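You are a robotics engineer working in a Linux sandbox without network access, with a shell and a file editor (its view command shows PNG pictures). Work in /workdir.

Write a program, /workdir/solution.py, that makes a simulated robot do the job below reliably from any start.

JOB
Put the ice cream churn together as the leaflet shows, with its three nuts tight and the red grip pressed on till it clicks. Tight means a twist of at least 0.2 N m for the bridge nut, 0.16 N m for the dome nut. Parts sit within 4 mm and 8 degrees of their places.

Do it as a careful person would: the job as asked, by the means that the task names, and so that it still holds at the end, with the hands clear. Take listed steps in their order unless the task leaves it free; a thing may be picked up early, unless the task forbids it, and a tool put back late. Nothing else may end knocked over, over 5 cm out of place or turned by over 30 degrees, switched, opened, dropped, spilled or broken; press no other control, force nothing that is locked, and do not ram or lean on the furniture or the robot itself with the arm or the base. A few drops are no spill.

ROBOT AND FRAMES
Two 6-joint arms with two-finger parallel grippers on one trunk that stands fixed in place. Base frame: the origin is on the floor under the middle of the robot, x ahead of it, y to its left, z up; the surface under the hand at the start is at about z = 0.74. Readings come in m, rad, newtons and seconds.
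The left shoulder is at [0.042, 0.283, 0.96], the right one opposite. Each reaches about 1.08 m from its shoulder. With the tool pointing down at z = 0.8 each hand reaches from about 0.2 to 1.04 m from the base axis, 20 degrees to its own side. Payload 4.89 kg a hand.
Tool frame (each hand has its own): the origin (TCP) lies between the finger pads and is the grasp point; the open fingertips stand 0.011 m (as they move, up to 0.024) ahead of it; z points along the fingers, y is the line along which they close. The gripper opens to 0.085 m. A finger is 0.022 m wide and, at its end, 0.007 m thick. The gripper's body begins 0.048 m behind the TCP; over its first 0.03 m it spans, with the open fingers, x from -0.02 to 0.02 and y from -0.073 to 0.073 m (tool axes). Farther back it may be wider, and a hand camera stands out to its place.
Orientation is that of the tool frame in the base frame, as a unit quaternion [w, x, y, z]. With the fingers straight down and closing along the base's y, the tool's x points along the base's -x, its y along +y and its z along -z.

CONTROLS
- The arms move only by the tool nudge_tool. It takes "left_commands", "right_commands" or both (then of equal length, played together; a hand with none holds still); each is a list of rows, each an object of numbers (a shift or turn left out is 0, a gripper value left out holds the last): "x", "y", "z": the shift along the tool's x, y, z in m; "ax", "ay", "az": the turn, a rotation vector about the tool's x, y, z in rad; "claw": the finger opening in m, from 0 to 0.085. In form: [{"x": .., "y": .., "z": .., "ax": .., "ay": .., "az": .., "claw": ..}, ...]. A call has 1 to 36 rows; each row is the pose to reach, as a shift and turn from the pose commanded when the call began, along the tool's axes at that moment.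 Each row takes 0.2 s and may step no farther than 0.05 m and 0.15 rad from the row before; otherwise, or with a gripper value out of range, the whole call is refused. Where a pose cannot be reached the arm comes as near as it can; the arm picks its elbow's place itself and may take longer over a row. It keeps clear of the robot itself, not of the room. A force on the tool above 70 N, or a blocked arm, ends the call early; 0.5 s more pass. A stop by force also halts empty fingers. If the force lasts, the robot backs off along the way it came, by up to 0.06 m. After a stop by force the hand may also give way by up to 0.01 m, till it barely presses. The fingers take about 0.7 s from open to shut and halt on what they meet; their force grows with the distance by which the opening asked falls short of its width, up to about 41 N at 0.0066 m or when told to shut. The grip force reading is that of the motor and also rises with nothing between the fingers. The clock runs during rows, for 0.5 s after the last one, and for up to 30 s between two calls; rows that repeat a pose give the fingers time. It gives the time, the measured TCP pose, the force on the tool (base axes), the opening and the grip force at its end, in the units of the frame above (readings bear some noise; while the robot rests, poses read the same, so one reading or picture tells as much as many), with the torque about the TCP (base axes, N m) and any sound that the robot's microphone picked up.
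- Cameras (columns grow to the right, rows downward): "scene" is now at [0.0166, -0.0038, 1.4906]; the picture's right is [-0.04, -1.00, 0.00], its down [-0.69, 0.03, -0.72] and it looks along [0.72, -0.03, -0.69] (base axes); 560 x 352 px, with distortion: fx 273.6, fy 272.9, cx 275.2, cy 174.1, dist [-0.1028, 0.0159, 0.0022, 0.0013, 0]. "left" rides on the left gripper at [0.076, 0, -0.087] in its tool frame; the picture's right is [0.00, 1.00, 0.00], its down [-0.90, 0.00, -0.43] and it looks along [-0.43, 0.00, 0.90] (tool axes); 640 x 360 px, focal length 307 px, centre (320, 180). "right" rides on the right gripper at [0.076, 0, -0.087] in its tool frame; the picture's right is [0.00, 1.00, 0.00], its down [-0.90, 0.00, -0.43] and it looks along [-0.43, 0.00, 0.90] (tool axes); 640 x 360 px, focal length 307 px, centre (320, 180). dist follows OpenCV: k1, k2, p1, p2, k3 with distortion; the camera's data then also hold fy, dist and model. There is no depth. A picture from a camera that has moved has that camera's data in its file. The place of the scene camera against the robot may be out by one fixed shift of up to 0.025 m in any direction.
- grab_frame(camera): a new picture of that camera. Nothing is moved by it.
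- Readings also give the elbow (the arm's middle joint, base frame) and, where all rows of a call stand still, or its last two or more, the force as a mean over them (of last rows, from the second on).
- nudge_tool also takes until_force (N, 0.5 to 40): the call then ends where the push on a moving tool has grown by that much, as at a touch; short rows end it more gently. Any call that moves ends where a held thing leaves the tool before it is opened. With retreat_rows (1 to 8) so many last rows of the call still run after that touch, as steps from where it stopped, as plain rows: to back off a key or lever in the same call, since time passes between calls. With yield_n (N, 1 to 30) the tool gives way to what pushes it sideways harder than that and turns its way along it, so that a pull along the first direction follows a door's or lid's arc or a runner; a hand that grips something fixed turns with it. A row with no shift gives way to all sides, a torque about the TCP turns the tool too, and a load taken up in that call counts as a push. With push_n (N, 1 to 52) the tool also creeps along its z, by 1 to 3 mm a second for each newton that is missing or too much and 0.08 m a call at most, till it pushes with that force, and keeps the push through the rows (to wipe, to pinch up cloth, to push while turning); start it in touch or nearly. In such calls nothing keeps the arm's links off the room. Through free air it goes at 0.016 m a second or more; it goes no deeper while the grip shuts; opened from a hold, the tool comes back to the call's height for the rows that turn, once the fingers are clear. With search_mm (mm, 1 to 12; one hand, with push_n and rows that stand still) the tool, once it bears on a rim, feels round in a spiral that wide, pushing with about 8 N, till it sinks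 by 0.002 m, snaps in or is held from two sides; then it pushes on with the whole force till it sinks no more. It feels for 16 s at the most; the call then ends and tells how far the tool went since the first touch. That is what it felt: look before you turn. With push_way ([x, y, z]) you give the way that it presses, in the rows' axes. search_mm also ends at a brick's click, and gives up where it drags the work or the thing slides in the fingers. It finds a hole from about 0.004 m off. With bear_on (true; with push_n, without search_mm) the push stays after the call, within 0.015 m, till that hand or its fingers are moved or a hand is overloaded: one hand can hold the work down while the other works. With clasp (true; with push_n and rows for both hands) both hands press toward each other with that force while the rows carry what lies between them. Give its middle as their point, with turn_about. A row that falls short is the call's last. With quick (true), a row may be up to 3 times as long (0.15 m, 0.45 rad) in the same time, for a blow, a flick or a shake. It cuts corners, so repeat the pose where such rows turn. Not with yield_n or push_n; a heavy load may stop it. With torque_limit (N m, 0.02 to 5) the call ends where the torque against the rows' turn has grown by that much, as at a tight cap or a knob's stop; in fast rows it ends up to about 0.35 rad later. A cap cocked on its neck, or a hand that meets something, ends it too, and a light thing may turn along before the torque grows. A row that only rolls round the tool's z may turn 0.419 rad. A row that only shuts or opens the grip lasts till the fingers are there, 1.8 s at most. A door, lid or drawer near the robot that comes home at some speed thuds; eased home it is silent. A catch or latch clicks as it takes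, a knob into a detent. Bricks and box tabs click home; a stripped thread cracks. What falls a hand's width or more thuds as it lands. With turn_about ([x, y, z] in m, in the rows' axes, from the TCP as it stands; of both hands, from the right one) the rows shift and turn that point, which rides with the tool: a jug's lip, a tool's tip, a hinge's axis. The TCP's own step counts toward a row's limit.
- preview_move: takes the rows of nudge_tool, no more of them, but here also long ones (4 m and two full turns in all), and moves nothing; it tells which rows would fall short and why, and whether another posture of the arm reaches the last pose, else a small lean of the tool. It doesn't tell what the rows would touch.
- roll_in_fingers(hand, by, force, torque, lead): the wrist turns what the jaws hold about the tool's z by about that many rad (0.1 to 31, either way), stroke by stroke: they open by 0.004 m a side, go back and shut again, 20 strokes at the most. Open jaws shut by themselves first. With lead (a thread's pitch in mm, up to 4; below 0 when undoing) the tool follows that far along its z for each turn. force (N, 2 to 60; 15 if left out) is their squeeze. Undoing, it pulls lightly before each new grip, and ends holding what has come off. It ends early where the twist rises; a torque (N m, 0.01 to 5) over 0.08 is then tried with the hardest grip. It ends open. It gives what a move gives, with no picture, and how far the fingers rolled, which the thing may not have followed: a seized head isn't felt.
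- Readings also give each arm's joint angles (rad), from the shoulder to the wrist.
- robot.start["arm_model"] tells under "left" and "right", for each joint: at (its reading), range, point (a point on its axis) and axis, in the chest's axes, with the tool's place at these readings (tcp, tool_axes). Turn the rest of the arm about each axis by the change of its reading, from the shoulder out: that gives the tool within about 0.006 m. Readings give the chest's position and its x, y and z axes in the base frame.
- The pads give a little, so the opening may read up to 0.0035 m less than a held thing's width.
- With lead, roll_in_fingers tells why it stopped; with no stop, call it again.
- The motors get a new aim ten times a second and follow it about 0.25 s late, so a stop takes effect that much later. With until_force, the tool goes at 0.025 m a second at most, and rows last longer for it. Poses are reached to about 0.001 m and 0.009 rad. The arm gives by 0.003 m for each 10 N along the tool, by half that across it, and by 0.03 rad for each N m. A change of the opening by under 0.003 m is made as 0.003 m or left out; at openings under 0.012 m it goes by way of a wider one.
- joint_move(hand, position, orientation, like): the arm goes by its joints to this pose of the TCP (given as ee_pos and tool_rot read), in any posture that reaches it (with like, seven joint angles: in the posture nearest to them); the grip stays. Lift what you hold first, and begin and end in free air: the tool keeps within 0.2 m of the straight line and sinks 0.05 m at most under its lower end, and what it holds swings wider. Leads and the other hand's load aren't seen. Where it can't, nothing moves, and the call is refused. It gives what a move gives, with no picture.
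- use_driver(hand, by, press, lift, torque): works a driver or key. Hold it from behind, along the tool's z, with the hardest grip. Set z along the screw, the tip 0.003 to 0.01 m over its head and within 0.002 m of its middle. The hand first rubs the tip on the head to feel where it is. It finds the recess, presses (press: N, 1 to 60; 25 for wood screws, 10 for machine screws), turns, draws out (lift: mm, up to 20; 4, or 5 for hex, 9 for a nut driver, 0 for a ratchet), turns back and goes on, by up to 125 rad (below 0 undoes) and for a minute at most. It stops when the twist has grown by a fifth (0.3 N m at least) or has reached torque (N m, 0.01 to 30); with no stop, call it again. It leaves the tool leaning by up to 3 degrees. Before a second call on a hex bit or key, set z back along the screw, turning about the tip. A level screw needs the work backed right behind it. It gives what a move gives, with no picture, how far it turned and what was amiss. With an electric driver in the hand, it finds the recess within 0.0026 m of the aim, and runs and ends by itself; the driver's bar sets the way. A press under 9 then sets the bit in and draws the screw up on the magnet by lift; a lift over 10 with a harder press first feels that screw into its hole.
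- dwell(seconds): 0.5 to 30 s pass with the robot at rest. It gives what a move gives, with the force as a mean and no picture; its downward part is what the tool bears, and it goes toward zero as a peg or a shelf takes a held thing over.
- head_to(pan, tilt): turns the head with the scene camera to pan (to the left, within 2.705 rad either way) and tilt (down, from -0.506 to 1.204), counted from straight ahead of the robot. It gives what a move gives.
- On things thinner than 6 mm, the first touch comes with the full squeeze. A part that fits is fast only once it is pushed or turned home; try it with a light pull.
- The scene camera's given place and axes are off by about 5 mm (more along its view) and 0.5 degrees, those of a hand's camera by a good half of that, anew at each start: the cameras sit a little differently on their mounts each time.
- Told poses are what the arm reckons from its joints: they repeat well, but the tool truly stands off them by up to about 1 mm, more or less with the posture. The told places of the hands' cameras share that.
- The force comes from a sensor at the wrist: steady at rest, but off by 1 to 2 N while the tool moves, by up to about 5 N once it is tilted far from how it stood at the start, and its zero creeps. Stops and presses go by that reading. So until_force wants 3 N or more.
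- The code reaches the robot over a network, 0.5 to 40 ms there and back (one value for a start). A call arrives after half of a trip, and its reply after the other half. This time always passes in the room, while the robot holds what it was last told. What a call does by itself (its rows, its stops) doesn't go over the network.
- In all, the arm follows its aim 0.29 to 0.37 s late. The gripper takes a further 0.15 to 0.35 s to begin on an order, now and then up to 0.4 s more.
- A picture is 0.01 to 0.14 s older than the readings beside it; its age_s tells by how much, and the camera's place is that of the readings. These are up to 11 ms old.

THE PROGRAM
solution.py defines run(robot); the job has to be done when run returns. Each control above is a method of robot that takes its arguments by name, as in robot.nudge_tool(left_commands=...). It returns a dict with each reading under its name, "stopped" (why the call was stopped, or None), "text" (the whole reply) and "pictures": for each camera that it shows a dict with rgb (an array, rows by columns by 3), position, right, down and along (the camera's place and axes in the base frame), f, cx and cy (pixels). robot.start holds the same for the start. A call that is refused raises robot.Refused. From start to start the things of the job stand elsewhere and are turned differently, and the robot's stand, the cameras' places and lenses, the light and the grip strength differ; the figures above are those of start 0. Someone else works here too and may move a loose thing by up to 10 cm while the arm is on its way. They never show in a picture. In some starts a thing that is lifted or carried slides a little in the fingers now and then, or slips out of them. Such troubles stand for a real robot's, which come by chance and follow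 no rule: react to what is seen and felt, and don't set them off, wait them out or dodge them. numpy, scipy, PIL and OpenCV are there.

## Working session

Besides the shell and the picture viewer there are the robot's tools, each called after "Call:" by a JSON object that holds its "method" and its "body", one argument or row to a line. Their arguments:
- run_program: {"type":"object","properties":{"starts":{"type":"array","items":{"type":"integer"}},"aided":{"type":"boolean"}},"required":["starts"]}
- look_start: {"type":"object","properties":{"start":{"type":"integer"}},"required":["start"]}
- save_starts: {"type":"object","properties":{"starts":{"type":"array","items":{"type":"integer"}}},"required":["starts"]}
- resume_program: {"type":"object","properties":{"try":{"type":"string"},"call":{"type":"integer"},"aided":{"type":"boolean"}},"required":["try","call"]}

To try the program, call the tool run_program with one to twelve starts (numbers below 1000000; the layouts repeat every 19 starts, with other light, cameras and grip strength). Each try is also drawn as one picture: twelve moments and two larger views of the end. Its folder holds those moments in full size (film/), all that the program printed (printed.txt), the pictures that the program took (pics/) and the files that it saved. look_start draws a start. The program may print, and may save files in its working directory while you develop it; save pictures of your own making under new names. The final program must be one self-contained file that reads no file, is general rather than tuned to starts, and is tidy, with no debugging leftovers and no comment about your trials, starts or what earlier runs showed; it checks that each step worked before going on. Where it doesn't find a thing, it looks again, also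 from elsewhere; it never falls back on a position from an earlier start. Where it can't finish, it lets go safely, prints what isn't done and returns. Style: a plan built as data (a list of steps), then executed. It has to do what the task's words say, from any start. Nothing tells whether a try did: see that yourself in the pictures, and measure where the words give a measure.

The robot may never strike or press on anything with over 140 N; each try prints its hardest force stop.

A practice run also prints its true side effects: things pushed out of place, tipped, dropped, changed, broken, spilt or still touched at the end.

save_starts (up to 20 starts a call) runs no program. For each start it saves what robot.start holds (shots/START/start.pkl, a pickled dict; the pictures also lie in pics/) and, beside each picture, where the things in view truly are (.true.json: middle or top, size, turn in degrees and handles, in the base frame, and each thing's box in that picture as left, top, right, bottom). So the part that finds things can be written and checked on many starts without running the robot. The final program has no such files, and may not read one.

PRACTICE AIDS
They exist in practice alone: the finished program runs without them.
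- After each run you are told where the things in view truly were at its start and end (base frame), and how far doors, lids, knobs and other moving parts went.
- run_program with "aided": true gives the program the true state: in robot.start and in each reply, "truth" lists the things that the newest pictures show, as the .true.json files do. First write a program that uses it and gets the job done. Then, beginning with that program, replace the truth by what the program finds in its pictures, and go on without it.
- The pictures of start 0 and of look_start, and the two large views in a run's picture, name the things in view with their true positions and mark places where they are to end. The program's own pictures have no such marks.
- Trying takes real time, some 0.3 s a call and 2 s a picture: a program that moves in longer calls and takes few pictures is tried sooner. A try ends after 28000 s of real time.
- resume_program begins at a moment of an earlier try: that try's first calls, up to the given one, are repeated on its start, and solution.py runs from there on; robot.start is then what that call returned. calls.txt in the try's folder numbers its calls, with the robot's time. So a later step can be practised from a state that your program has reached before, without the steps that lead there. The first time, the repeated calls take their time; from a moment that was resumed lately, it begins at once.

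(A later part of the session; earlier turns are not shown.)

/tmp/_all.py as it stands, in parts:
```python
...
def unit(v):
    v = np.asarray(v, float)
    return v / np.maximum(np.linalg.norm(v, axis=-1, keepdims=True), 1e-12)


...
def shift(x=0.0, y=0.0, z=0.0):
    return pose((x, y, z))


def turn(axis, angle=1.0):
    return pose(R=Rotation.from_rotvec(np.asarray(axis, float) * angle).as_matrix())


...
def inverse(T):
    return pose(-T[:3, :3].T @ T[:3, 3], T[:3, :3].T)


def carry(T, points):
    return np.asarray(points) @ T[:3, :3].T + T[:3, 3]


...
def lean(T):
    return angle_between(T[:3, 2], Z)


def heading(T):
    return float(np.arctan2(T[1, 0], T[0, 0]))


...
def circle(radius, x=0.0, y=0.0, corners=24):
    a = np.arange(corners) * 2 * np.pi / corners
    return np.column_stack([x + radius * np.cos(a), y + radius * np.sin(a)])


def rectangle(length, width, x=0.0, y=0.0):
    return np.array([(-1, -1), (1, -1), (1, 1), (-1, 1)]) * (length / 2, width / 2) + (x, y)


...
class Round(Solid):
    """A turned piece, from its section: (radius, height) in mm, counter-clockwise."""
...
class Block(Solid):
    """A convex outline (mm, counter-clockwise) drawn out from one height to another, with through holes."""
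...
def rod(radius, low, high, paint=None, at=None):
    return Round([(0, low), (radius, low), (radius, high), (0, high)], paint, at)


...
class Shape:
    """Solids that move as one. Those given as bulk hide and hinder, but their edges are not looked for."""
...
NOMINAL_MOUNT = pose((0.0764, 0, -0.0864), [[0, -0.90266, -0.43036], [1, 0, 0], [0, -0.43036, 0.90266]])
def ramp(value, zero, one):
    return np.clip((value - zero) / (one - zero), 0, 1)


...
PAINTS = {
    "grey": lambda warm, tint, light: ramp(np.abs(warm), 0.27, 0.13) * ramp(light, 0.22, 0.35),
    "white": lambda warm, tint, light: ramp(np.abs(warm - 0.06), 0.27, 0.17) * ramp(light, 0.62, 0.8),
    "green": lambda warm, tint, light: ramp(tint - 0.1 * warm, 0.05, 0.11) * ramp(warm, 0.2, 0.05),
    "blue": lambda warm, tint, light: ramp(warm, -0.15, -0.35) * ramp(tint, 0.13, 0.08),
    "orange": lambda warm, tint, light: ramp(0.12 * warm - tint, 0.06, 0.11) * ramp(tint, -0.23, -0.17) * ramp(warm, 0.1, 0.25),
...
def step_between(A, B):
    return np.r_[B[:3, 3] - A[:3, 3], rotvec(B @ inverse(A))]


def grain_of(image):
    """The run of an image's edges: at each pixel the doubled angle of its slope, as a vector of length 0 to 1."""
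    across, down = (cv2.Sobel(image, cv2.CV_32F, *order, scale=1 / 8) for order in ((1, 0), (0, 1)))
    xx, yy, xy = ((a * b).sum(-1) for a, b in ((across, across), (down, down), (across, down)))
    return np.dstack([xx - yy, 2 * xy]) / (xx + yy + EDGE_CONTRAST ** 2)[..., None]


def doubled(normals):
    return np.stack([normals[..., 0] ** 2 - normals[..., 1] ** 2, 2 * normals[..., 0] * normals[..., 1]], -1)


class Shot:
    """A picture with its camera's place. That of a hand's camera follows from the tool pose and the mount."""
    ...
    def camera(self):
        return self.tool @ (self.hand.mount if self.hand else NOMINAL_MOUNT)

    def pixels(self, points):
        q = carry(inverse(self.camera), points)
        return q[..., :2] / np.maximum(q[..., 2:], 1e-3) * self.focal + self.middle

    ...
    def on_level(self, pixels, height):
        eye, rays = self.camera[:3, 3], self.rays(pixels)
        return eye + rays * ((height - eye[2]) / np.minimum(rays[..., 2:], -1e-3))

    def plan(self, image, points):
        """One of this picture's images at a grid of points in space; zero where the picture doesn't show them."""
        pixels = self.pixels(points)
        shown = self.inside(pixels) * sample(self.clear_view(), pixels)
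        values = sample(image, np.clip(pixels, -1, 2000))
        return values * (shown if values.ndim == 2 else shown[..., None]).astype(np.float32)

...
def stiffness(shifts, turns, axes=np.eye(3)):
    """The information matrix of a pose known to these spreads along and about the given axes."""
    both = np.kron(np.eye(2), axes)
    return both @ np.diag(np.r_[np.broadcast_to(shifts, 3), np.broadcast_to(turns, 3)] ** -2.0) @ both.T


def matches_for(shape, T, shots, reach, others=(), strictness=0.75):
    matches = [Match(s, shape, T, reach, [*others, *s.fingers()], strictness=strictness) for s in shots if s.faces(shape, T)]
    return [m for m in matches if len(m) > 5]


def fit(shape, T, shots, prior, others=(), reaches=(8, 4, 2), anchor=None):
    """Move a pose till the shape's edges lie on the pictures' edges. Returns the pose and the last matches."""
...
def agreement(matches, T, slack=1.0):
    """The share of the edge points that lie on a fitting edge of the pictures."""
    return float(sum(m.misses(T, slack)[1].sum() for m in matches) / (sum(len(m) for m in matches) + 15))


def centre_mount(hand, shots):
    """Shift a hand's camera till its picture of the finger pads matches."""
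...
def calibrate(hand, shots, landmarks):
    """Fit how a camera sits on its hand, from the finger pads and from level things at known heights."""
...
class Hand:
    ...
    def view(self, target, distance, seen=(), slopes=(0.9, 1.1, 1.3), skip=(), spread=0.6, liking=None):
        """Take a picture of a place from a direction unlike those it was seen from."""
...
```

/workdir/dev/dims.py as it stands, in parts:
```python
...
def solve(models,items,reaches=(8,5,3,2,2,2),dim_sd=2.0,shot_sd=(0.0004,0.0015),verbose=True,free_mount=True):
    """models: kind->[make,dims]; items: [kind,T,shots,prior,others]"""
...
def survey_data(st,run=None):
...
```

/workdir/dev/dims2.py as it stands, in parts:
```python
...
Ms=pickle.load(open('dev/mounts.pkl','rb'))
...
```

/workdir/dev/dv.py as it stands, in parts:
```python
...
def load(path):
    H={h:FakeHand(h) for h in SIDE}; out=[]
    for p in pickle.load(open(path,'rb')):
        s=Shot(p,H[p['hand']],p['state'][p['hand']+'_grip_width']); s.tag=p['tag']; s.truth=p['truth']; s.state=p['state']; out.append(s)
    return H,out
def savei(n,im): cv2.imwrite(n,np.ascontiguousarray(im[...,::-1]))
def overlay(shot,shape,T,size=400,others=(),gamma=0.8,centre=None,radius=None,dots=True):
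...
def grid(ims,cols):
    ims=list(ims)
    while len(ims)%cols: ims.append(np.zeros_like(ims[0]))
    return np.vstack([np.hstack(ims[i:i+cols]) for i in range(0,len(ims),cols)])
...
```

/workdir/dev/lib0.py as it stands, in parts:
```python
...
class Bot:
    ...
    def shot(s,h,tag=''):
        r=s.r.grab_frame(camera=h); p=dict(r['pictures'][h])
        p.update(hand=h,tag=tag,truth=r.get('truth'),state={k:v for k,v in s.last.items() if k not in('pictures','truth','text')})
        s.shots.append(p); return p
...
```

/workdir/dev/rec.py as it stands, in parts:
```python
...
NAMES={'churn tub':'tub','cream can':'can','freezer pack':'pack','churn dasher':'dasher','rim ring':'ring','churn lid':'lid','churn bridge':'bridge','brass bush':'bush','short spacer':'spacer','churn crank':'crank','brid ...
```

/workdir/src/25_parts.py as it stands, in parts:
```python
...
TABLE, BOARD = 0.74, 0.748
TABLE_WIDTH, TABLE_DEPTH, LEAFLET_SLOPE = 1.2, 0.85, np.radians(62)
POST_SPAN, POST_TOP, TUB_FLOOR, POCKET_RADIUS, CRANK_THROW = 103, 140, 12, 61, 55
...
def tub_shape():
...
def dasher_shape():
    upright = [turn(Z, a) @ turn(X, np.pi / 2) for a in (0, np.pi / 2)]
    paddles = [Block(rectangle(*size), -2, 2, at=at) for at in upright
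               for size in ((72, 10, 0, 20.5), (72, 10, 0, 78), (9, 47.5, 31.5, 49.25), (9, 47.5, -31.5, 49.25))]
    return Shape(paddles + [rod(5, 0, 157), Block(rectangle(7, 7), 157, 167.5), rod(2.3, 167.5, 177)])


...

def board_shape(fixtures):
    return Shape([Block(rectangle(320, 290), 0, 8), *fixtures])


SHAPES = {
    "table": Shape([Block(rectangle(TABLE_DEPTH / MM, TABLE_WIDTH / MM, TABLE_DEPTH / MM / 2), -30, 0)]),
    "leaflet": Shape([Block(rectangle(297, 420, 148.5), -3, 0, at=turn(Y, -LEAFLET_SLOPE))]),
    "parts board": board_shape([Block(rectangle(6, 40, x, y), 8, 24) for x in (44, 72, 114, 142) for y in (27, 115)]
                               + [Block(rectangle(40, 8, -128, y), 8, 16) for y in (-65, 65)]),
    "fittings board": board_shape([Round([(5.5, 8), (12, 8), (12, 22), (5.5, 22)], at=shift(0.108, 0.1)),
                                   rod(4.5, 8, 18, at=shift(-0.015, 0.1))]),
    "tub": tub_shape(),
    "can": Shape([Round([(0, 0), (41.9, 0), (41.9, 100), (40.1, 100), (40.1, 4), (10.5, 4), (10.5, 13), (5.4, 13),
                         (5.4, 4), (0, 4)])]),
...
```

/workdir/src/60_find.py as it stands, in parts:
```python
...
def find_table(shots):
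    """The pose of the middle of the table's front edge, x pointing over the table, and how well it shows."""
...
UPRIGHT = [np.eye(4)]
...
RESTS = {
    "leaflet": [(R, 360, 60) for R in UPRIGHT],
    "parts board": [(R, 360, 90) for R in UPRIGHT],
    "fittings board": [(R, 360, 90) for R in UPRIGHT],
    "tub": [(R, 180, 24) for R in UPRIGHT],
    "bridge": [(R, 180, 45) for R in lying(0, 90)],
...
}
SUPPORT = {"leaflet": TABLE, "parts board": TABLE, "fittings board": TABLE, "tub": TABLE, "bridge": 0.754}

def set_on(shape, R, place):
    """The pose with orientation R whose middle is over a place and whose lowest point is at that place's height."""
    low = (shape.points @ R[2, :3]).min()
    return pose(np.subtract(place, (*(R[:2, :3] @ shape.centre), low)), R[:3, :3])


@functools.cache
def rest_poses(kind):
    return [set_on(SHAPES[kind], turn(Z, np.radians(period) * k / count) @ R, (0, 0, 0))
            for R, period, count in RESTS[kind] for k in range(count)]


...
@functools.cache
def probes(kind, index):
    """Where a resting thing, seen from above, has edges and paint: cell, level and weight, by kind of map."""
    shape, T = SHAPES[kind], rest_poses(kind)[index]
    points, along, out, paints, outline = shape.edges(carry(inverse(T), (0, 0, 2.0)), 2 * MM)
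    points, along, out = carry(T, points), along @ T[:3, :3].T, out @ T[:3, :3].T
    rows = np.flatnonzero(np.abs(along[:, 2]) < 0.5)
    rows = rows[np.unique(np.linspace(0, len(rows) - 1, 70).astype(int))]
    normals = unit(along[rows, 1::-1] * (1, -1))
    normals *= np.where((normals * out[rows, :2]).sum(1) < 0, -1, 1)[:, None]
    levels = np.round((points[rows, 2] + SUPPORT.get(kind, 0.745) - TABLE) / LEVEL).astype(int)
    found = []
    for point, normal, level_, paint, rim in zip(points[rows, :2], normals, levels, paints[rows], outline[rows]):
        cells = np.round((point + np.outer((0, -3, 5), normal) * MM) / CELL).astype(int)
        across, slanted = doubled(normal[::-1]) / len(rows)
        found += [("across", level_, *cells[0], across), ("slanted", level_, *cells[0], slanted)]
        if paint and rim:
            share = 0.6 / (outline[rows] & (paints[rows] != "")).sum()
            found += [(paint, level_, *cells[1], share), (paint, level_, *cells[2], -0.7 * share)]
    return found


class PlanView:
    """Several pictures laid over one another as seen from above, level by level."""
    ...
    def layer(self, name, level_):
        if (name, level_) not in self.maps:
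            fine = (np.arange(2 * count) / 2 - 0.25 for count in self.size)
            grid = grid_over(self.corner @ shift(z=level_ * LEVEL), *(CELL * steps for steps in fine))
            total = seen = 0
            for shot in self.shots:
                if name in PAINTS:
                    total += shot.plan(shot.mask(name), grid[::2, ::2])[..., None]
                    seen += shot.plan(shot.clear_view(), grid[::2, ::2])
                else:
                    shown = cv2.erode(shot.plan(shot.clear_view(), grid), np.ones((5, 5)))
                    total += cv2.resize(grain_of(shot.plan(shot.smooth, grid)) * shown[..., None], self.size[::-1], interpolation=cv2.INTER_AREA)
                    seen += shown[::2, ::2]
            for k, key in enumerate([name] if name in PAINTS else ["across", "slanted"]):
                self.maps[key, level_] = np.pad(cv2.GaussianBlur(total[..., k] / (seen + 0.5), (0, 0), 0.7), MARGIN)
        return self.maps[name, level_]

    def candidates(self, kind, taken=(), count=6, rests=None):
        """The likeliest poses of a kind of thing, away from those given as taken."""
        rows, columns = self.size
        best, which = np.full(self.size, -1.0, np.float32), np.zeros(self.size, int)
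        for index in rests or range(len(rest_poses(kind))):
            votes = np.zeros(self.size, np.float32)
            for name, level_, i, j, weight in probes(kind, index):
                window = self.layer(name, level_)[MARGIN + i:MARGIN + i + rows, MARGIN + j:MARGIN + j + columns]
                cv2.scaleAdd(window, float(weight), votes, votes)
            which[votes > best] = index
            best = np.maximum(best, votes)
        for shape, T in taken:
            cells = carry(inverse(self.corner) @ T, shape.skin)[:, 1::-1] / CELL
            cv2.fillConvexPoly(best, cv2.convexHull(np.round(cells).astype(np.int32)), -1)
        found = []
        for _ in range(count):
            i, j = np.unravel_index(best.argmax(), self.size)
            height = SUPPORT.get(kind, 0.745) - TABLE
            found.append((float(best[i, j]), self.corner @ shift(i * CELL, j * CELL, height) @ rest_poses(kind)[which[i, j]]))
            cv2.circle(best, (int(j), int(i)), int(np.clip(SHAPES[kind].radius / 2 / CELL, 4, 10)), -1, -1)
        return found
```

View /workdir/v/a.png

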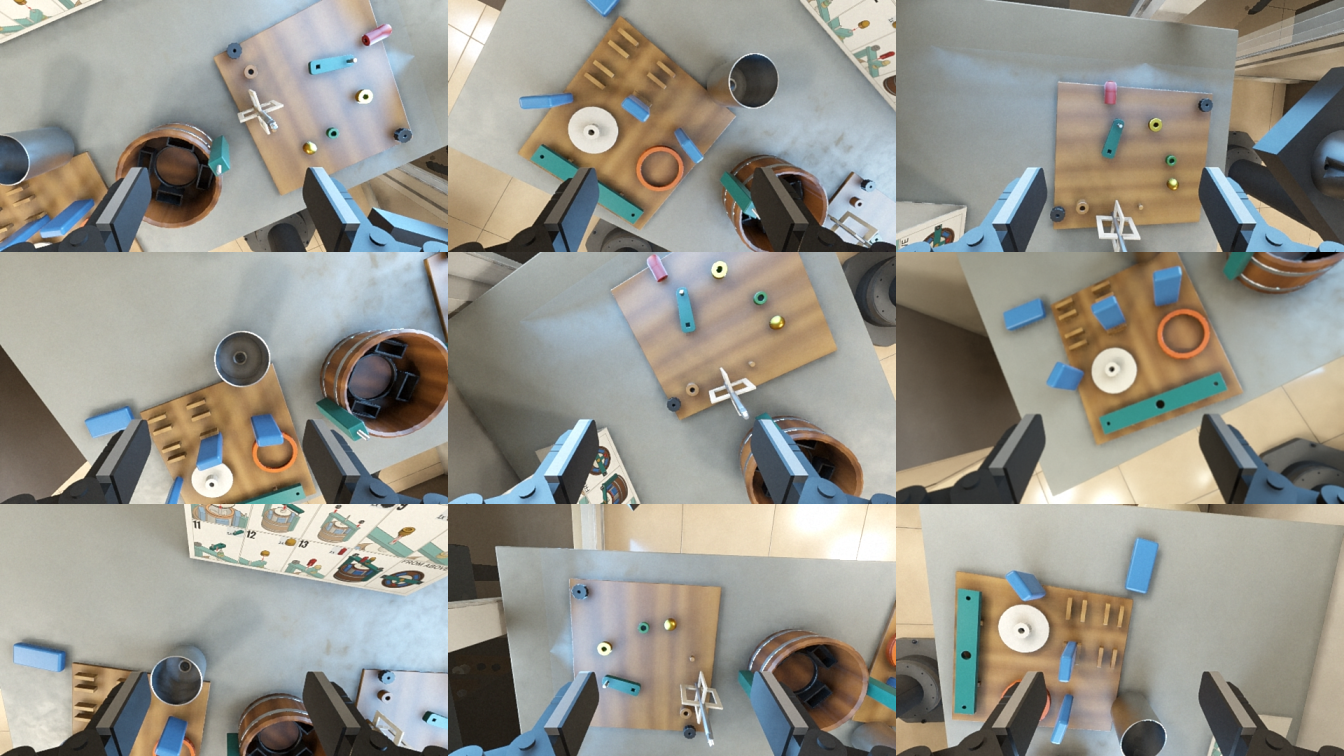

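```bash
cd /workdir && python3 - <<'E'
import re
p='src/60_find.py'; s=open(p).read()
s=s.replace('''            found += [(paint, level_, *cells[1], share), (paint, level_, *cells[2], -0.7 * share)]
    return found
''','''            found += [(paint, level_, *cells[1], share), (paint, level_, *cells[2], -0.7 * share)]
    if kind == "dasher" and lean(T) < 0.1:
        found += [("upright", level_, 0, 0, 0.15) for level_ in range(11, 22)]
    return found
''')
s=s.replace('''                    total += cv2.resize(grain_of(shot.plan(shot.smooth, grid)) * shown[..., None], self.size[::-1], interpolation=cv2.INTER_AREA)
                    seen += shown[::2, ::2]
            for k, key in enumerate([name] if name in PAINTS else ["across", "slanted"]):
''','''                    runs = grain_of(shot.plan(shot.smooth, grid)) * shown[..., None]
                    runs = cv2.resize(runs, self.size[::-1], interpolation=cv2.INTER_AREA)
                    outward_ = unit(((grid[::2, ::2] - shot.camera[:3, 3]) @ self.corner[:3, :3])[..., 1::-1])
                    upright = cv2.GaussianBlur(-(runs * doubled(outward_)).sum(-1), (0, 0), 1.2)
                    total += np.dstack([runs, upright])
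                    seen += shown[::2, ::2]
            for k, key in enumerate([name] if name in PAINTS else ["across", "slanted", "upright"]):
''')
open(p,'w').write(s)
p='src/25_parts.py'; s=open(p).read()
s=s.replace('''Block(rectangle(297, 420, 148.5), -3, 0, at=turn(Y, -LEAFLET_SLOPE))''','''Block(rectangle(297, 420, 148.5), -3, 0, "white", turn(Y, -LEAFLET_SLOPE))''')
s=s.replace('''paddles = [Block(rectangle(*size), -2, 2, at=at) for at''','''paddles = [Block(rectangle(*size), -2, 2, "white", at) for at''')
open(p,'w').write(s)
E
cat > /tmp/a.py <<'E'
exec(open('/workdir/dev/dims.py').read())
LOOSE=stiffness((.01,.01,.004),(.15,.15,.3)); FLAT=stiffness((.02,.02,.0003),(.0005,.0005,.3))
for st in map(int,sys.argv[1:]):
    H,S,poses,P=survey_data(st); t0=time.time()
    sc=Shot(P['pictures']['scene']); T0,_=find_table([sc])
    V=PlanView(S,T0@shift(-.03,-.63),.72,1.26); taken=[]; out=[]
    for kind in ['tub','parts board','fittings board','leaflet','dasher']:
        VV=PlanView([sc],T0@shift(.35,-.5),.5,1.0) if kind=='leaflet' else V
        C=VV.candidates(kind,taken[:1] if kind=='dasher' else [],3); r=[]
        for v,T in C:
            T1,m=fit(SHAPES[kind],T,S+[sc]*(kind=='leaflet'),LOOSE if kind=='dasher' else FLAT,taken[:1],(12,6,3) if kind!='dasher' else (6,3,2))
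            d=min([np.linalg.norm(carry(T1,SHAPES[kind].centre)-carry(Tt,SHAPES[kind].centre)) for k,Tt,_ in poses if k==kind]+[9])
            r.append((agreement(m,T1),v,d,T1))
        b=max(r,key=lambda x:x[0]); taken.append((SHAPES[kind],b[3]))
        print(st,kind,' | '.join('v%.0f a%.2f d%.0f'%(x[1]*100,x[0],x[2]*1e3) for x in r),(inverse(T0)@b[3])[:2,3],round(np.degrees(heading(inverse(T0)@b[3]))))
    print(time.time()-t0)
    pickle.dump(taken,open(f'/tmp/tk{st}.pkl','wb')) if 0 else pickle.dump([T for _,T in taken],open(f'/tmp/tk{st}.pkl','wb'))
E
python3 /tmp/a.py 19 20 21 22 23 > /tmp/o1 & python3 /tmp/a.py 24 25 26 27 28 > /tmp/o2; wait; cat /tmp/o1 /tmp/o2
```

```text
Traceback (most recent call last):
  File "/tmp/a.py", line 9, in <module>
    C=VV.candidates(kind,taken[:1] if kind=='dasher' else [],3); r=[]
  File "/tmp/_all.py", line 1148, in candidates
    cv2.scaleAdd(window, float(weight), votes, votes)
    ~~~~~~~~~~~~^^^^^^^^^^^^^^^^^^^^^^^^^^^^^^^^^^^^^
cv2.error: OpenCV(4.12.0) /io/opencv/modules/core/src/matmul.dispatch.cpp:645: error: (-215:Assertion failed) type == _src2.type() in function 'scaleAdd'

Traceback (most recent call last):
  File "/tmp/a.py", line 9, in <module>
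    C=VV.candidates(kind,taken[:1] if kind=='dasher' else [],3); r=[]
  File "/tmp/_all.py", line 1148, in candidates
    cv2.scaleAdd(window, float(weight), votes, votes)
    ~~~~~~~~~~~~^^^^^^^^^^^^^^^^^^^^^^^^^^^^^^^^^^^^^
cv2.error: OpenCV(4.12.0) /io/opencv/modules/core/src/matmul.dispatch.cpp:645: error: (-215:Assertion failed) type == _src2.type() in function 'scaleAdd'
```

```bash
cd /workdir && sed -i 's|total += np.dstack(\[runs, upright\])|total += np.dstack([runs, upright.astype(np.float32)])|' src/60_find.py
python3 /tmp/a.py 19 20 21 22 23 > /tmp/o1 2>&1 & python3 /tmp/a.py 24 25 26 27 28 > /tmp/o2 2>&1; wait; cat /tmp/o1 /tmp/o2
```

```text
19 tub v50 a0.59 d0 | v39 a0.15 d382 | v34 a0.08 d415 [0.319 0.033] 169
19 parts board v24 a0.44 d9000 | v21 a0.46 d9000 | v16 a0.30 d9000 [ 0.227 -0.307] -178
19 fittings board v33 a0.67 d9000 | v30 a0.55 d9000 | v23 a0.38 d9000 [ 0.227 -0.307] 2
19 leaflet v38 a0.07 d9000 | v36 a0.08 d9000 | v36 a0.06 d9000 [ 0.579 -0.103] -97
19 dasher v129 a0.44 d0 | v77 a0.12 d437 | v74 a0.09 d402 [ 0.35  -0.285] 8
23.35691547393799
20 tub v53 a0.58 d0 | v38 a0.06 d168 | v32 a0.14 d432 [ 0.184 -0.01 ] 170
20 parts board v29 a0.41 d9000 | v23 a0.36 d9000 | v19 a0.27 d9000 [0.188 0.359] -3
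20 fittings board v38 a0.54 d9000 | v34 a0.56 d9000 | v26 a0.36 d9000 [ 0.207 -0.291] -177
20 leaflet v37 a0.05 d9000 | v35 a0.05 d9000 | v34 a0.06 d9000 [ 0.52  -0.089] -96
20 dasher v139 a0.44 d0 | v97 a0.14 d470 | v95 a0.15 d439 [ 0.294 -0.201] 46
20.210425853729248
21 tub v48 a0.58 d0 | v33 a0.08 d262 | v32 a0.09 d235 [ 0.225 -0.002] 93
21 parts board v29 a0.43 d9000 | v22 a0.37 d9000 | v18 a0.26 d9000 [0.193 0.314] -7
21 fittings board v34 a0.53 d9000 | v33 a0.59 d9000 | v23 a0.34 d9000 [ 0.216 -0.311] -1
21 leaflet v28 a0.06 d9000 | v27 a0.05 d9000 | v27 a0.06 d9000 [ 0.473 -0.377] 83
21 dasher v129 a0.51 d0 | v89 a0.18 d330 | v75 a0.12 d367 [ 0.261 -0.196] 83
22.672440767288208
22 tub v54 a0.61 d0 | v35 a0.07 d178 | v35 a0.04 d233 [ 0.311 -0.039] 168
22 parts board v30 a0.42 d9000 | v23 a0.39 d9000 | v19 a0.24 d9000 [0.207 0.301] -7
22 fittings board v37 a0.65 d9000 | v35 a0.55 d9000 | v23 a0.22 d9000 [ 0.215 -0.351] -176
22 leaflet v42 a0.06 d9000 | v40 a0.06 d9000 | v38 a0.06 d9000 [0.532 0.107] 103
22 dasher v122 a0.42 d0 | v93 a0.19 d815 | v85 a0.06 d462 [ 0.228 -0.452] 83
21.777414083480835
23 tub v59 a0.62 d0 | v30 a0.13 d31 | v30 a0.13 d392 [ 0.279 -0.018] 96
23 parts board v29 a0.42 d9000 | v27 a0.43 d9000 | v22 a0.33 d9000 [ 0.186 -0.325] -179
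23 fittings board v43 a0.69 d9000 | v37 a0.52 d9000 | v29 a0.47 d9000 [ 0.188 -0.325] 1
23 leaflet v46 a0.08 d9000 | v44 a0.07 d9000 | v44 a0.08 d9000 [ 0.568 -0.175] -101
23 dasher v84 a0.18 d429 | v83 a0.06 d309 | v79 a0.14 d505 [ 0.093 -0.63 ] 11
22.175094842910767
24 tub v52 a0.39 d4 | v41 a0.08 d172 | v35 a0.11 d42 [ 0.209 -0.05 ] 177
24 parts board v25 a0.39 d9000 | v22 a0.34 d9000 | v16 a0.23 d9000 [0.178 0.25 ] -2
24 fittings board v35 a0.58 d9000 | v30 a0.50 d9000 | v26 a0.36 d9000 [ 0.195 -0.317] 0
24 leaflet v44 a0.06 d9000 | v43 a0.06 d9000 | v41 a0.06 d9000 [ 0.554 -0.083] -97
24 dasher v116 a0.43 d1 | v80 a0.07 d145 | v74 a0.04 d635 [ 0.137 -0.456] 50
22.050795078277588
25 tub v49 a0.55 d0 | v32 a0.11 d38 | v30 a0.13 d381 [0.277 0.011] 171
25 parts board v28 a0.39 d9000 | v24 a0.37 d9000 | v18 a0.26 d9000 [0.215 0.319] -2
25 fittings board v33 a0.57 d9000 | v33 a0.51 d9000 | v27 a0.40 d9000 [ 0.208 -0.265] 2
25 leaflet v34 a0.07 d9000 | v32 a0.08 d9000 | v31 a0.07 d9000 [ 0.496 -0.048] 91
25 dasher v129 a0.43 d0 | v88 a0.04 d694 | v86 a0.04 d689 [ 0.215 -0.225] 1
21.682256937026978
26 tub v49 a0.58 d0 | v39 a0.06 d168 | v31 a0.07 d165 [ 0.311 -0.018] 7
26 parts board v23 a0.34 d9000 | v22 a0.41 d9000 | v17 a0.29 d9000 [ 0.218 -0.325] -176
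26 fittings board v33 a0.58 d9000 | v26 a0.44 d9000 | v24 a0.40 d9000 [ 0.218 -0.325] -176
26 leaflet v39 a0.07 d9000 | v38 a0.06 d9000 | v37 a0.07 d9000 [0.531 0.057] 97
26 dasher v127 a0.47 d0 | v77 a0.18 d516 | v75 a0.06 d367 [ 0.351 -0.208] 56
23.27725625038147
27 tub v44 a0.50 d0 | v37 a0.08 d205 | v33 a0.11 d36 [0.255 0.012] 93
27 parts board v25 a0.37 d9000 | v20 a0.30 d9000 | v19 a0.26 d9000 [0.207 0.308] -2
27 fittings board v31 a0.51 d9000 | v30 a0.46 d9000 | v26 a0.38 d9000 [ 0.19  -0.292] -3
27 leaflet v38 a0.04 d9000 | v37 a0.05 d9000 | v36 a0.04 d9000 [0.624 0.254] 108
27 dasher v104 a0.33 d1 | v79 a0.10 d430 | v70 a0.07 d125 [ 0.323 -0.201] 29
21.444926500320435
28 tub v47 a0.57 d0 | v35 a0.12 d385 | v33 a0.07 d422 [ 0.36  -0.043] 8
28 parts board v32 a0.40 d9000 | v23 a0.42 d9000 | v22 a0.27 d9000 [ 0.209 -0.319] -1
28 fittings board v38 a0.55 d9000 | v35 a0.70 d9000 | v28 a0.46 d9000 [ 0.209 -0.319] 179
28 leaflet v43 a0.08 d9000 | v40 a0.08 d9000 | v39 a0.10 d9000 [ 0.516 -0.074] 94
28 dasher v124 a0.49 d0 | v87 a0.07 d210 | v83 a0.06 d326 [ 0.316 -0.226] -1
22.504669189453125
```

```bash
cd /workdir && python3 - <<'E'
p='src/25_parts.py'; s=open(p).read()
a=s.index('def board_shape'); b=s.index('    "tub": tub_shape(),')
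s=s[:a]+'''SHAPES = {
    "leaflet": Shape([Block(rectangle(6, 420), 0, 2, "white")],
                     [Block(rectangle(297, 440, 148.5), -3, 0, at=turn(Y, -LEAFLET_SLOPE))]),
    "board": Shape([Block(rectangle(320, 290), 0, 8)]),
    "racks": Shape([Block(rectangle(6, 40, x, y), 8, 24) for x in (44, 72, 114, 142) for y in (27, 115)]
                   + [Block(rectangle(40, 8, -128, y), 8, 16) for y in (-65, 65)]),
    "holders": Shape([Round([(5.5, 8), (12, 8), (12, 22), (5.5, 22)], at=shift(0.108, 0.1)),
                      rod(4.5, 8, 18, at=shift(-0.015, 0.1))]),
'''+s[b:]
open(p,'w').write(s)
p='src/60_find.py'; s=open(p).read()
s=s.replace('''    "parts board": [(R, 360, 90) for R in UPRIGHT],
    "fittings board": [(R, 360, 90) for R in UPRIGHT],
''','''    "board": [(R, 180, 45) for R in UPRIGHT],
''').replace('"parts board": TABLE, "fittings board": TABLE,','"board": TABLE,')
s=s.replace('''def rest_poses(kind):
    return [set_on(SHAPES[kind], turn(Z, np.radians(period) * k / count) @ R, (0, 0, 0))
            for R, period, count in RESTS[kind] for k in range(count)]
''','''def rest_poses(kind, way):
    R, period, count = RESTS[kind][way]
    return [set_on(SHAPES[kind], turn(Z, np.radians(period) * k / count) @ R, (0, 0, 0)) for k in range(count)]
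''')
s=s.replace('def probes(kind, index):','def probes(kind, way, index):').replace('rest_poses(kind)[index]','rest_poses(kind, way)[index]')
s=s.replace('''    def candidates(self, kind, taken=(), count=6, rests=None):
        """The likeliest poses of a kind of thing, away from those given as taken."""''','''    def candidates(self, kind, way, taken, count):
        """The likeliest poses of a kind of thing that rests in a given way, away from the things given as taken."""''')
s=s.replace('for index in rests or range(len(rest_poses(kind))):','for index in range(len(rest_poses(kind, way))):').replace('in probes(kind, index)','in probes(kind, way, index)').replace('rest_poses(kind)[which[i, j]]','rest_poses(kind, way)[which[i, j]]')
open(p,'w').write(s)
E
cat > /tmp/a.py <<'E'
exec(open('/workdir/dev/dims.py').read())
LOOSE=stiffness((.01,.01,.004),(.15,.15,.3)); FLAT=stiffness((.02,.02,.0003),(.0005,.0005,.3))
ims=[]
for st in map(int,sys.argv[1:]):
    H,S,poses,P=survey_data(st); t0=time.time()
    sc=Shot(P['pictures']['scene']); T0,_=find_table([sc])
    V=PlanView(S,T0@shift(-.03,-.63),.72,1.26); taken=[(SHAPES['tub'],[T for k,T,_ in poses if k=='tub'][0])]; out=[]
    for kind in ['board','board','leaflet']:
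        VV=PlanView(S+[sc],T0@shift(.35,-.5),.45,1.0) if kind=='leaflet' else V
        C=VV.candidates(kind,0,taken,3); r=[]
        for v,T in C:
            T1,m=fit(SHAPES[kind],T,S,FLAT,taken[:1],(12,6,3))
            r.append((agreement(m,T1),v,0,T1))
        b=max(r,key=lambda x:x[0]); taken.append((SHAPES[kind],b[3]))
        print(st,kind,' | '.join('v%.0f a%.2f'%(x[1]*100,x[0]) for x in r),(inverse(T0)@b[3])[:2,3],round(np.degrees(heading(inverse(T0)@b[3]))),end=' ')
        if kind=='board':
            B=b[3]@turn(Z,np.pi*(abs(heading(inverse(T0)@b[3]))>1.57))
            print(['%.2f'%agreement(matches_for(SHAPES[k],B@turn(Z,f),S,2),B@turn(Z,f)) for k in('racks','holders') for f in (0,np.pi)],end='')
        print()
    im=sc.rgb.copy()
    for p in sc.pixels(carry(taken[-1][1],SHAPES['leaflet'].points[::6])): cv2.circle(im,tuple(np.round(p).astype(int)),0,(255,0,0))
    c=np.round(sc.pixels(carry(T0,(0.55,0,.1)))).astype(int); im=np.pad(im,((100,100),(100,100),(0,0)))[c[1]+30:c[1]+170,c[0]:c[0]+200]
    ims.append(im)
savei('/tmp/i%s.png'%sys.argv[1],np.hstack(ims))
E
python3 /tmp/a.py 19 20 21 22 23 > /tmp/o1 2>&1 & python3 /tmp/a.py 24 25 26 27 28 > /tmp/o2 2>&1; wait; cat /tmp/o1 /tmp/o2; python3 -c "
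import cv2,numpy as np
cv2.imwrite('v/a.png',cv2.resize(np.vstack([cv2.imread('/tmp/i19.png'),cv2.imread('/tmp/i24.png')]),None,fx=1.4,fy=1.4))"
```

```text
19 board v35 a0.71 | v34 a0.58 | v25 a0.46 [ 0.227 -0.307] 2 ['0.07', '0.04', '0.25', '0.02']
19 board v34 a0.58 | v24 a0.41 | v21 a0.27 [0.178 0.312] 1 ['0.17', '0.09', '0.09', '0.07']
19 leaflet v68 a0.80 | v66 a0.75 | v64 a0.78 [ 0.533 -0.078] 16 
20 board v41 a0.58 | v37 a0.61 | v28 a0.38 [ 0.207 -0.291] 3 ['0.07', '0.04', '0.23', '0.01']
20 board v41 a0.58 | v28 a0.38 | v25 a0.39 [0.189 0.359] 177 ['0.17', '0.09', '0.07', '0.06']
20 leaflet v51 a0.71 | v49 a0.72 | v49 a0.67 [ 0.54  -0.072] 10 
21 board v39 a0.57 | v37 a0.63 | v25 a0.36 [ 0.216 -0.311] -1 ['0.09', '0.05', '0.24', '0.03']
21 board v39 a0.57 | v25 a0.36 | v20 a0.21 [0.195 0.314] 173 ['0.17', '0.09', '0.07', '0.08']
21 leaflet v56 a0.71 | v54 a0.66 | v54 a0.69 [ 0.563 -0.014] -8 
22 board v38 a0.69 | v38 a0.59 | v26 a0.22 [ 0.215 -0.351] 4 ['0.05', '0.04', '0.27', '0.09']
22 board v38 a0.59 | v26 a0.22 | v24 a0.34 [0.208 0.301] 173 ['0.20', '0.12', '0.06', '0.07']
22 leaflet v58 a0.76 | v56 a0.76 | v55 a0.69 [0.571 0.066] -2 
23 board v46 a0.74 | v40 a0.56 | v33 a0.50 [ 0.188 -0.325] 1 ['0.07', '0.05', '0.27', '0.03']
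23 board v40 a0.56 | v32 a0.44 | v29 a0.37 [0.195 0.294] 0 ['0.13', '0.10', '0.06', '0.06']
23 leaflet v61 a0.78 | v60 a0.78 | v58 a0.71 [ 0.481 -0.153] 11 
24 board v38 a0.61 | v34 a0.54 | v28 a0.39 [ 0.195 -0.317] 0 ['0.05', '0.04', '0.25', '0.03']
24 board v34 a0.54 | v24 a0.34 | v20 a0.37 [0.179 0.25 ] 177 ['0.14', '0.09', '0.04', '0.05']
24 leaflet v55 a0.66 | v54 a0.66 | v53 a0.58 [ 0.53  -0.094] 16 
25 board v35 a0.60 | v34 a0.56 | v29 a0.43 [ 0.208 -0.265] 2 ['0.03', '0.06', '0.20', '0.05']
25 board v34 a0.56 | v24 a0.33 | v23 a0.37 [0.216 0.319] 178 ['0.13', '0.10', '0.06', '0.05']
25 leaflet v81 a0.74 | v76 a0.73 | v75 a0.69 [ 0.531 -0.061] -12 
26 board v36 a0.61 | v28 a0.48 | v26 a0.41 [ 0.218 -0.325] 4 ['0.06', '0.06', '0.27', '0.05']
26 board v28 a0.48 | v20 a0.33 | v19 a0.47 [0.216 0.284] 14 ['0.15', '0.12', '0.08', '0.06']
26 leaflet v73 a0.74 | v69 a0.73 | v67 a0.66 [0.545 0.041] -13 
27 board v34 a0.49 | v33 a0.54 | v28 a0.41 [ 0.19  -0.292] 177 ['0.05', '0.03', '0.20', '0.02']
27 board v34 a0.49 | v28 a0.41 | v24 a0.35 [0.209 0.308] -2 ['0.15', '0.08', '0.05', '0.05']
27 leaflet v59 a0.57 | v57 a0.54 | v56 a0.51 [ 0.481 -0.039] -11 
28 board v39 a0.59 | v38 a0.73 | v31 a0.49 [ 0.209 -0.319] -1 ['0.09', '0.06', '0.22', '0.01']
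28 board v39 a0.59 | v24 a0.33 | v23 a0.28 [0.215 0.285] 0 ['0.19', '0.11', '0.10', '0.03']
28 leaflet v65 a0.75 | v63 a0.75 | v63 a0.68 [ 0.596 -0.151] 4 
```

View /workdir/v/a.png

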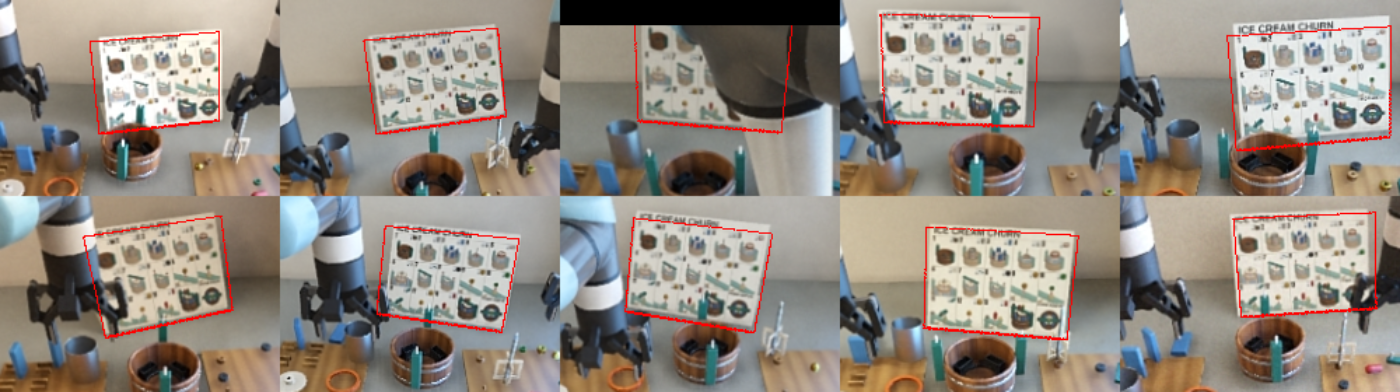

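```bash
cd /workdir && sed -i 's/rectangle(297, 440, 148.5)/rectangle(316, 440, 158)/; s/np.radians(62)/np.radians(64)/' src/25_parts.py && cat >> src/60_find.py <<'E'
LOOSE = stiffness((0.01, 0.01, 0.004), (0.15, 0.15, 0.3))
FLAT = stiffness((0.02, 0.02, 0.0003), (0.0005, 0.0005, 0.3))


def lowest(kind, T):
    return float(carry(T, SHAPES[kind].points)[:, 2].min())


def sightings(kind, view, shots, others, taken, count=2):
    """Fitted poses of a kind of thing with their scores, best first."""
    found = []
    guesses = [guess for way in range(len(RESTS[kind])) for guess in view.candidates(kind, way, taken, count)]
    top = max(vote for vote, _ in guesses)
    for vote, guess in guesses:
        if vote > 0.55 * top or kind == "dasher":
            prior, reaches = (FLAT, (12, 6, 3)) if SUPPORT.get(kind) == TABLE else (LOOSE, (6, 3, 2))
            T, matches = fit(SHAPES[kind], guess, shots, prior, others, reaches)
            resting = ramp(abs(lowest(kind, T) - BOARD), 0.022, 0.011)
            found.append((agreement(matches, T) * resting, T))
    return sorted(found, key=lambda pair: -pair[0])
E
cat > /tmp/a.py <<'E'
exec(open('/workdir/dev/dims.py').read())
for st in map(int,sys.argv[1:]):
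    H,S,poses,P=survey_data(st); t0=time.time(); true={k:h.mount for k,h in H.items()}
    for h in H.values():
        h.mount=NOMINAL_MOUNT; ss=[s for s in S if s.hand is h]
        if ss: centre_mount(h,ss[:3])
    sc=Shot(P['pictures']['scene']); T0,_=find_table([sc])
    V=PlanView(S,T0@shift(-.03,-.63),.72,1.26); taken=[]; others=[]; line=''
    for kind in ['tub','board','board','bridge','lid','ring','pack','pack','pack','pack','can','dasher','crank','grip','bush','dome','spacer','nut','nut']:
        r=sightings(kind,V,S,others,others if kind=='board' else taken); a,T=r[0]; c=lambda T:carry(T,SHAPES[kind].centre)
        others.append((SHAPES[kind],T))
        if kind!='board': taken.append(others[-1])
        if len(others)==3:
            for h in H.values():
                ss=[s for s in S if s.hand is h]
                if ss: calibrate(h,ss,others); print(st,step_between(true[h.side],h.mount)*1e3,end='')
            print(); V.maps={}
        tt=[(np.linalg.norm(c(T)-c(Tt)),Tt) for k,Tt,_ in poses if k==kind]; d,Tt=min(tt,key=lambda x:x[0]) if tt else (0,T)
        f=max([0]+[b for b,U in r if np.linalg.norm(c(U)-c(T))>0.02 and not any(np.linalg.norm(c(U)-c(Tt))<0.02 for k,Tt,_ in poses if k==kind)])
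        if kind!='board': line+='%s %.0f/%.0f%s%s  '%(kind,a*100,f*100,' D%.0f'%(d*1e3) if d>0.002 else '',' L%.0f(%.0f)'%tuple(np.degrees([lean(T),lean(Tt)])) if abs(np.sin(lean(T))-np.sin(lean(Tt)))>.15 or lean(T)>2 else '')
    print(st,line,'t%.0f'%(time.time()-t0),flush=True)
E
python3 /tmp/a.py 19 20 21 22 23 > /tmp/o1 2>&1 & python3 /tmp/a.py 24 25 26 27 28 > /tmp/o2 2>&1; wait; cat /tmp/o1 /tmp/o2
```

```text
19 [ 0.077 -0.056  0.027  0.203 -0.818 -0.809]19 [-0.071 -0.003 -0.077  0.421  0.97  -0.413]
19 tub 54/15  bridge 61/41  lid 71/0  ring 60/0  pack 51/21  pack 49/21  pack 48/21  pack 44/21  can 74/0 L180(0)  dasher 44/15  crank 65/28  grip 52/0  bush 42/41  dome 55/12  spacer 58/30  nut 59/0  nut 51/28   t39
20 [ 0.009  0.144  0.003 -0.618 -0.318  2.178]20 [-0.004 -0.002 -0.025  0.362  0.215 -0.371]
20 tub 46/6  bridge 69/50  lid 74/12  ring 61/0  pack 62/21  pack 57/21  pack 57/0  pack 53/0 D3  can 59/0  dasher 44/16  crank 59/28  grip 45/0  bush 47/30  dome 43/11  spacer 50/14  nut 53/0  nut 27/19 D8 L26(87)   t36
21 [ 0.061  0.04   0.04   1.118 -0.758 -0.529]21 [ 0.008  0.006  0.001 -0.276 -0.141  0.284]
21 tub 47/8  bridge 72/50  lid 67/0  ring 50/0  pack 52/0  pack 52/0  pack 50/0 D3  pack 44/0 D2  can 62/0  dasher 50/14  crank 64/30  grip 42/0  bush 47/40  dome 50/12  spacer 54/25  nut 55/0  nut 54/14   t35
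22 [-0.051 -0.03  -0.061  0.017  0.698 -0.348]22 [-0.047 -0.028 -0.07  -0.29   0.64  -0.025]
22 tub 54/4  bridge 72/55  lid 75/12  ring 60/0  pack 60/34  pack 56/34  pack 55/34  pack 52/17 D3  can 64/0 D3 L180(0)  dasher 41/19  crank 61/33  grip 50/0  bush 54/27  dome 40/12  spacer 55/30  nut 62/0  nut 55/6   t36
23 [ 0.043 -0.011  0.002  0.783 -0.415 -0.779]23 [-0.022 -0.003 -0.03  -0.42   0.242  0.381]
23 tub 53/0  bridge 71/48  lid 74/0  ring 61/0  pack 53/0  pack 50/0  pack 50/0  pack 50/0  can 62/31 L180(0)  dasher 45/37 D2  crank 65/20  grip 52/0  bush 53/32  dome 42/14 D3  spacer 58/24  nut 60/0  nut 52/17   t35
24 [ 0.054 -0.052  0.029 -0.581 -0.676 -0.045]24 [ 0.092  0.162  0.058  0.336 -1.231  1.513]
24 tub 48/7 D2  bridge 68/48  lid 74/0  ring 54/0  pack 54/0 D4  pack 52/0 D3  pack 52/0 D4  pack 44/0  can 64/0 L179(0)  dasher 43/15  crank 58/28  grip 49/0  bush 54/30  dome 40/17  spacer 46/26  nut 56/0  nut 52/24   t38
25 [-0.038 -0.066 -0.053 -0.472  0.536 -0.322]25 [-0.119 -0.187 -0.119 -0.772  1.528 -1.369]
25 tub 53/13  bridge 65/43  lid 71/0  ring 58/0  pack 50/0 D2  pack 47/0  pack 46/11  pack 42/23  can 63/0 L179(0)  dasher 42/13  crank 53/29  grip 46/0  bush 52/26  dome 37/32 L27(1)  spacer 49/25  nut 57/0  nut 53/15   t38
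26 [-0.114  0.045 -0.123  0.789  1.395 -0.26 ]26 [-0.139 -0.157 -0.172 -0.251  1.964 -1.486]
26 tub 52/7  bridge 76/56  lid 78/0  ring 54/0  pack 59/28 D3  pack 58/28 D3  pack 56/0 D3  pack 31/0 D4  can 63/0 D3 L180(0)  dasher 48/19  crank 61/34  grip 49/0 D2  bush 46/35 D3 L12(1)  dome 50/16  spacer 58/24  nut 56/0  nut 55/23   t35
27 [-0.017  0.009 -0.044  0.356  0.379 -0.188]27 [ 0.125  0.255  0.069  1.481 -1.429  1.454]
27 tub 45/8  bridge 67/50  lid 75/0  ring 53/0  pack 53/0  pack 52/0 D2  pack 50/0 D4  pack 42/0  can 55/13 L170(10)  dasher 34/16  crank 54/33  grip 38/0  bush 38/26  dome 30/13 D3 L20(0)  spacer 44/19  nut 51/0  nut 47/9   t35
28 [ 0.008 -0.034 -0.007  0.027 -0.093 -0.411]28 [ 0.025 -0.079  0.004  0.765 -0.4   -1.556]
28 tub 52/12  bridge 74/56  lid 69/13  ring 64/0  pack 60/0  pack 55/0  pack 50/28  pack 49/0  can 71/0 L179(0)  dasher 49/11  crank 62/31  grip 57/0  bush 46/31 D3 L10(1)  dome 48/15  spacer 53/17  nut 57/0  nut 26/19 D3 L31(43)   t36
```

```bash
cd /workdir && sed -i 's/"teal"/"green"/g' dev/dims2.py && cat > /tmp/a.py <<'E'
exec(open('/workdir/dev/dims2.py').read())
ims=[]
for r in ('006_start12','006_start15'):
    H,S=load(f'/workdir/runs/{r}/shots.pkl')
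    for k,h in H.items(): h.mount=Ms[r][k]
    for kind in ('dome','grip'):
        ss=[s for s in S if s.tag==kind]
        if not ss: continue
        c=np.mean([s.on_level(s.middle,0.755) for s in ss],0)
        V=PlanView(ss,shift(c[0]-.1,c[1]-.1,TABLE),.2,.2)
        a,T=sightings(kind,V,ss,[],[])[0]; print(r,kind,len(ss),a,np.degrees(lean(T)),lowest(kind,T),[t for s in ss for t in s.truth if NAMES.get(t['name'])==kind][:1])
        for s in ss[:3]: ims+=[overlay(s,SHAPES[kind],T,220,dots=d) for d in (0,1)]
savei('v/a.png',grid(ims,6))
E
python3 /tmp/a.py
```

```text
006_start12 grip 3 0.3251782131339419 92.47652670995565 0.7459264615984948 []
006_start15 dome 3 0.49085249454983965 14.876418308040282 0.7415111578513268 [{'name': 'dome nut', 'centre': [0.788, -0.184, 0.754], 'size': [0.024, 0.024, 0.02], 'yaw': -2.0, 'tilt': 24, 'foot_top_z': [0.74, 0.768]}]
```

View /workdir/v/a.png

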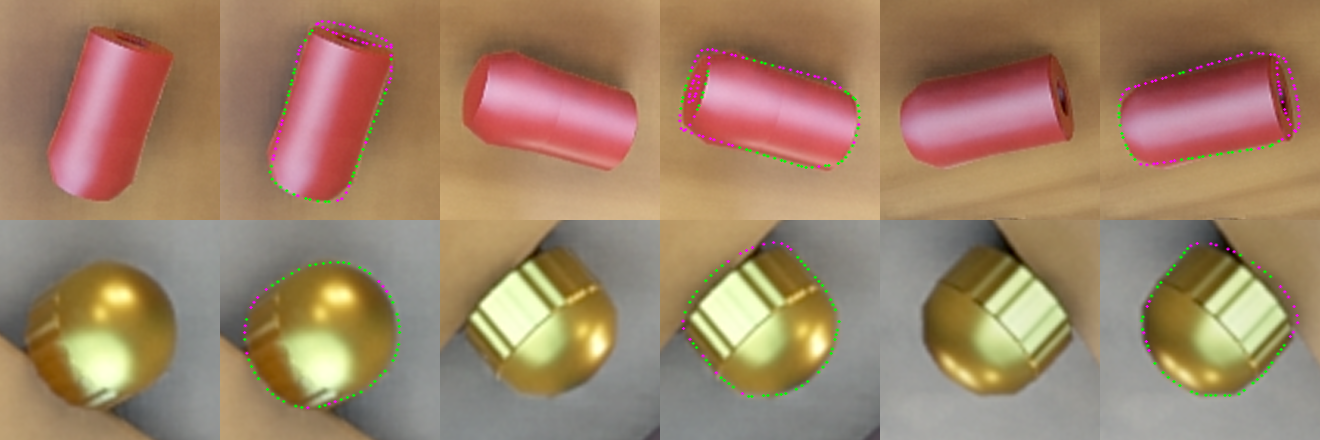

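```bash
cd /workdir && cat > /tmp/a.py <<'E'
exec(open('/workdir/dev/dims2.py').read())
def grip(b,r0,r1,h1,r2,h2,r3,h3): return Shape([Round([(b,0),(r0,0),(r1,h1),(r2,h2),(r3,h3),(0,h3),(0,24),(b,24)],'red')])
def dome(r0,h0,r1,r2,h2,r3,h3,h4): return Shape([Round([(3,0),(r0,0),(r0,h0),(r1,h0+.3),(r2,h2),(r3,h3),(0,h4),(0,10),(3,10)],'brass')])
MM_={'grip':[grip,dict(b=4,r0=10.5,r1=10.5,h1=17,r2=12,h2=33,r3=8.5,h3=39)],'dome':[dome,dict(r0=11.7,h0=10,r1=11,r2=9.6,h2=15,r3=5.5,h3=18.7,h4=19.8)]}
items=[]
for r,kind in (('006_start12','grip'),('006_start15','dome')):
    H,S=load(f'/workdir/runs/{r}/shots.pkl')
    for k,h in H.items(): h.mount=Ms[r][k]
    SHAPES[kind]=MM_[kind][0](**MM_[kind][1])
    ss=[s for s in S if s.tag==kind]
    c=np.mean([s.on_level(s.middle,0.755) for s in ss],0)
    V=PlanView(ss,shift(c[0]-.1,c[1]-.1,TABLE),.2,.2)
    R=sightings(kind,V,ss,[],[]); print([(round(a,2),round(np.degrees(lean(T)))) for a,T in R]); T=R[0][1]
    if kind=='grip':
        T2,m=fit(SHAPES[kind],T@shift(z=.039)@turn(X,np.pi),ss,LOOSE,reaches=(4,2)); print('flipped',agreement(m,T2))
        if agreement(m,T2)>R[0][0]: T=T2
    items.append([kind,T,ss,stiffness(.003,.1)])
solve(MM_,items,reaches=(3,2,2,2),free_mount=False,shot_sd=(.0001,.0005))
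ims=[]
for k,T,ss,_ in items:
    print(np.degrees(lean(T)),T[2,3])
    for s in ss[:3]: ims+=[overlay(s,MM_[k][0](**MM_[k][1]),T,330)]
savei('v/a.png',grid(ims,3))
E
python3 /tmp/a.py; grep -h -A12 '"crank grip"' shots/*/pics/*.true.json | tr -d ' \n' | head -c 600
```

```text
[(np.float64(0.33), 89), (np.float64(0.21), 95)]
flipped 0.4950442153014659
[(np.float64(0.4), 19), (np.float64(0.31), 31), (np.float64(0.27), 106), (np.float64(0.24), 176), (np.float64(0.16), 125), (np.float64(0.15), 98), (np.float64(0.08), 8)]
grip b=0.79(0.38) r0=10.87(0.08) r1=10.84(0.07) h1=18.33(1.43) r2=11.74(0.08) h2=33.70(0.32) r3=9.00(0.14) h3=39.55(0.10)
dome r0=11.71(0.05) h0=9.71(1.03) r1=11.74(0.36) r2=10.37(0.27) h2=13.87(0.44) r3=7.25(0.27) h3=17.49(0.26) h4=20.27(0.19)
right [-1.053  3.469  3.792  5.13   4.416  7.206] [0.001 0.001 0.001 0.001 0.001 0.001]
right [-1.051  0.026 -4.824  3.901  3.993  5.242] [0.001 0.001 0.001 0.001 0.001 0.001]
shot rms [0.03  0.058 0.087 0.111 0.067 0.018] agree 0.6179137486944443
87.58950641150624 0.7586254247320309
14.859458599994044 0.7449595387184771
```

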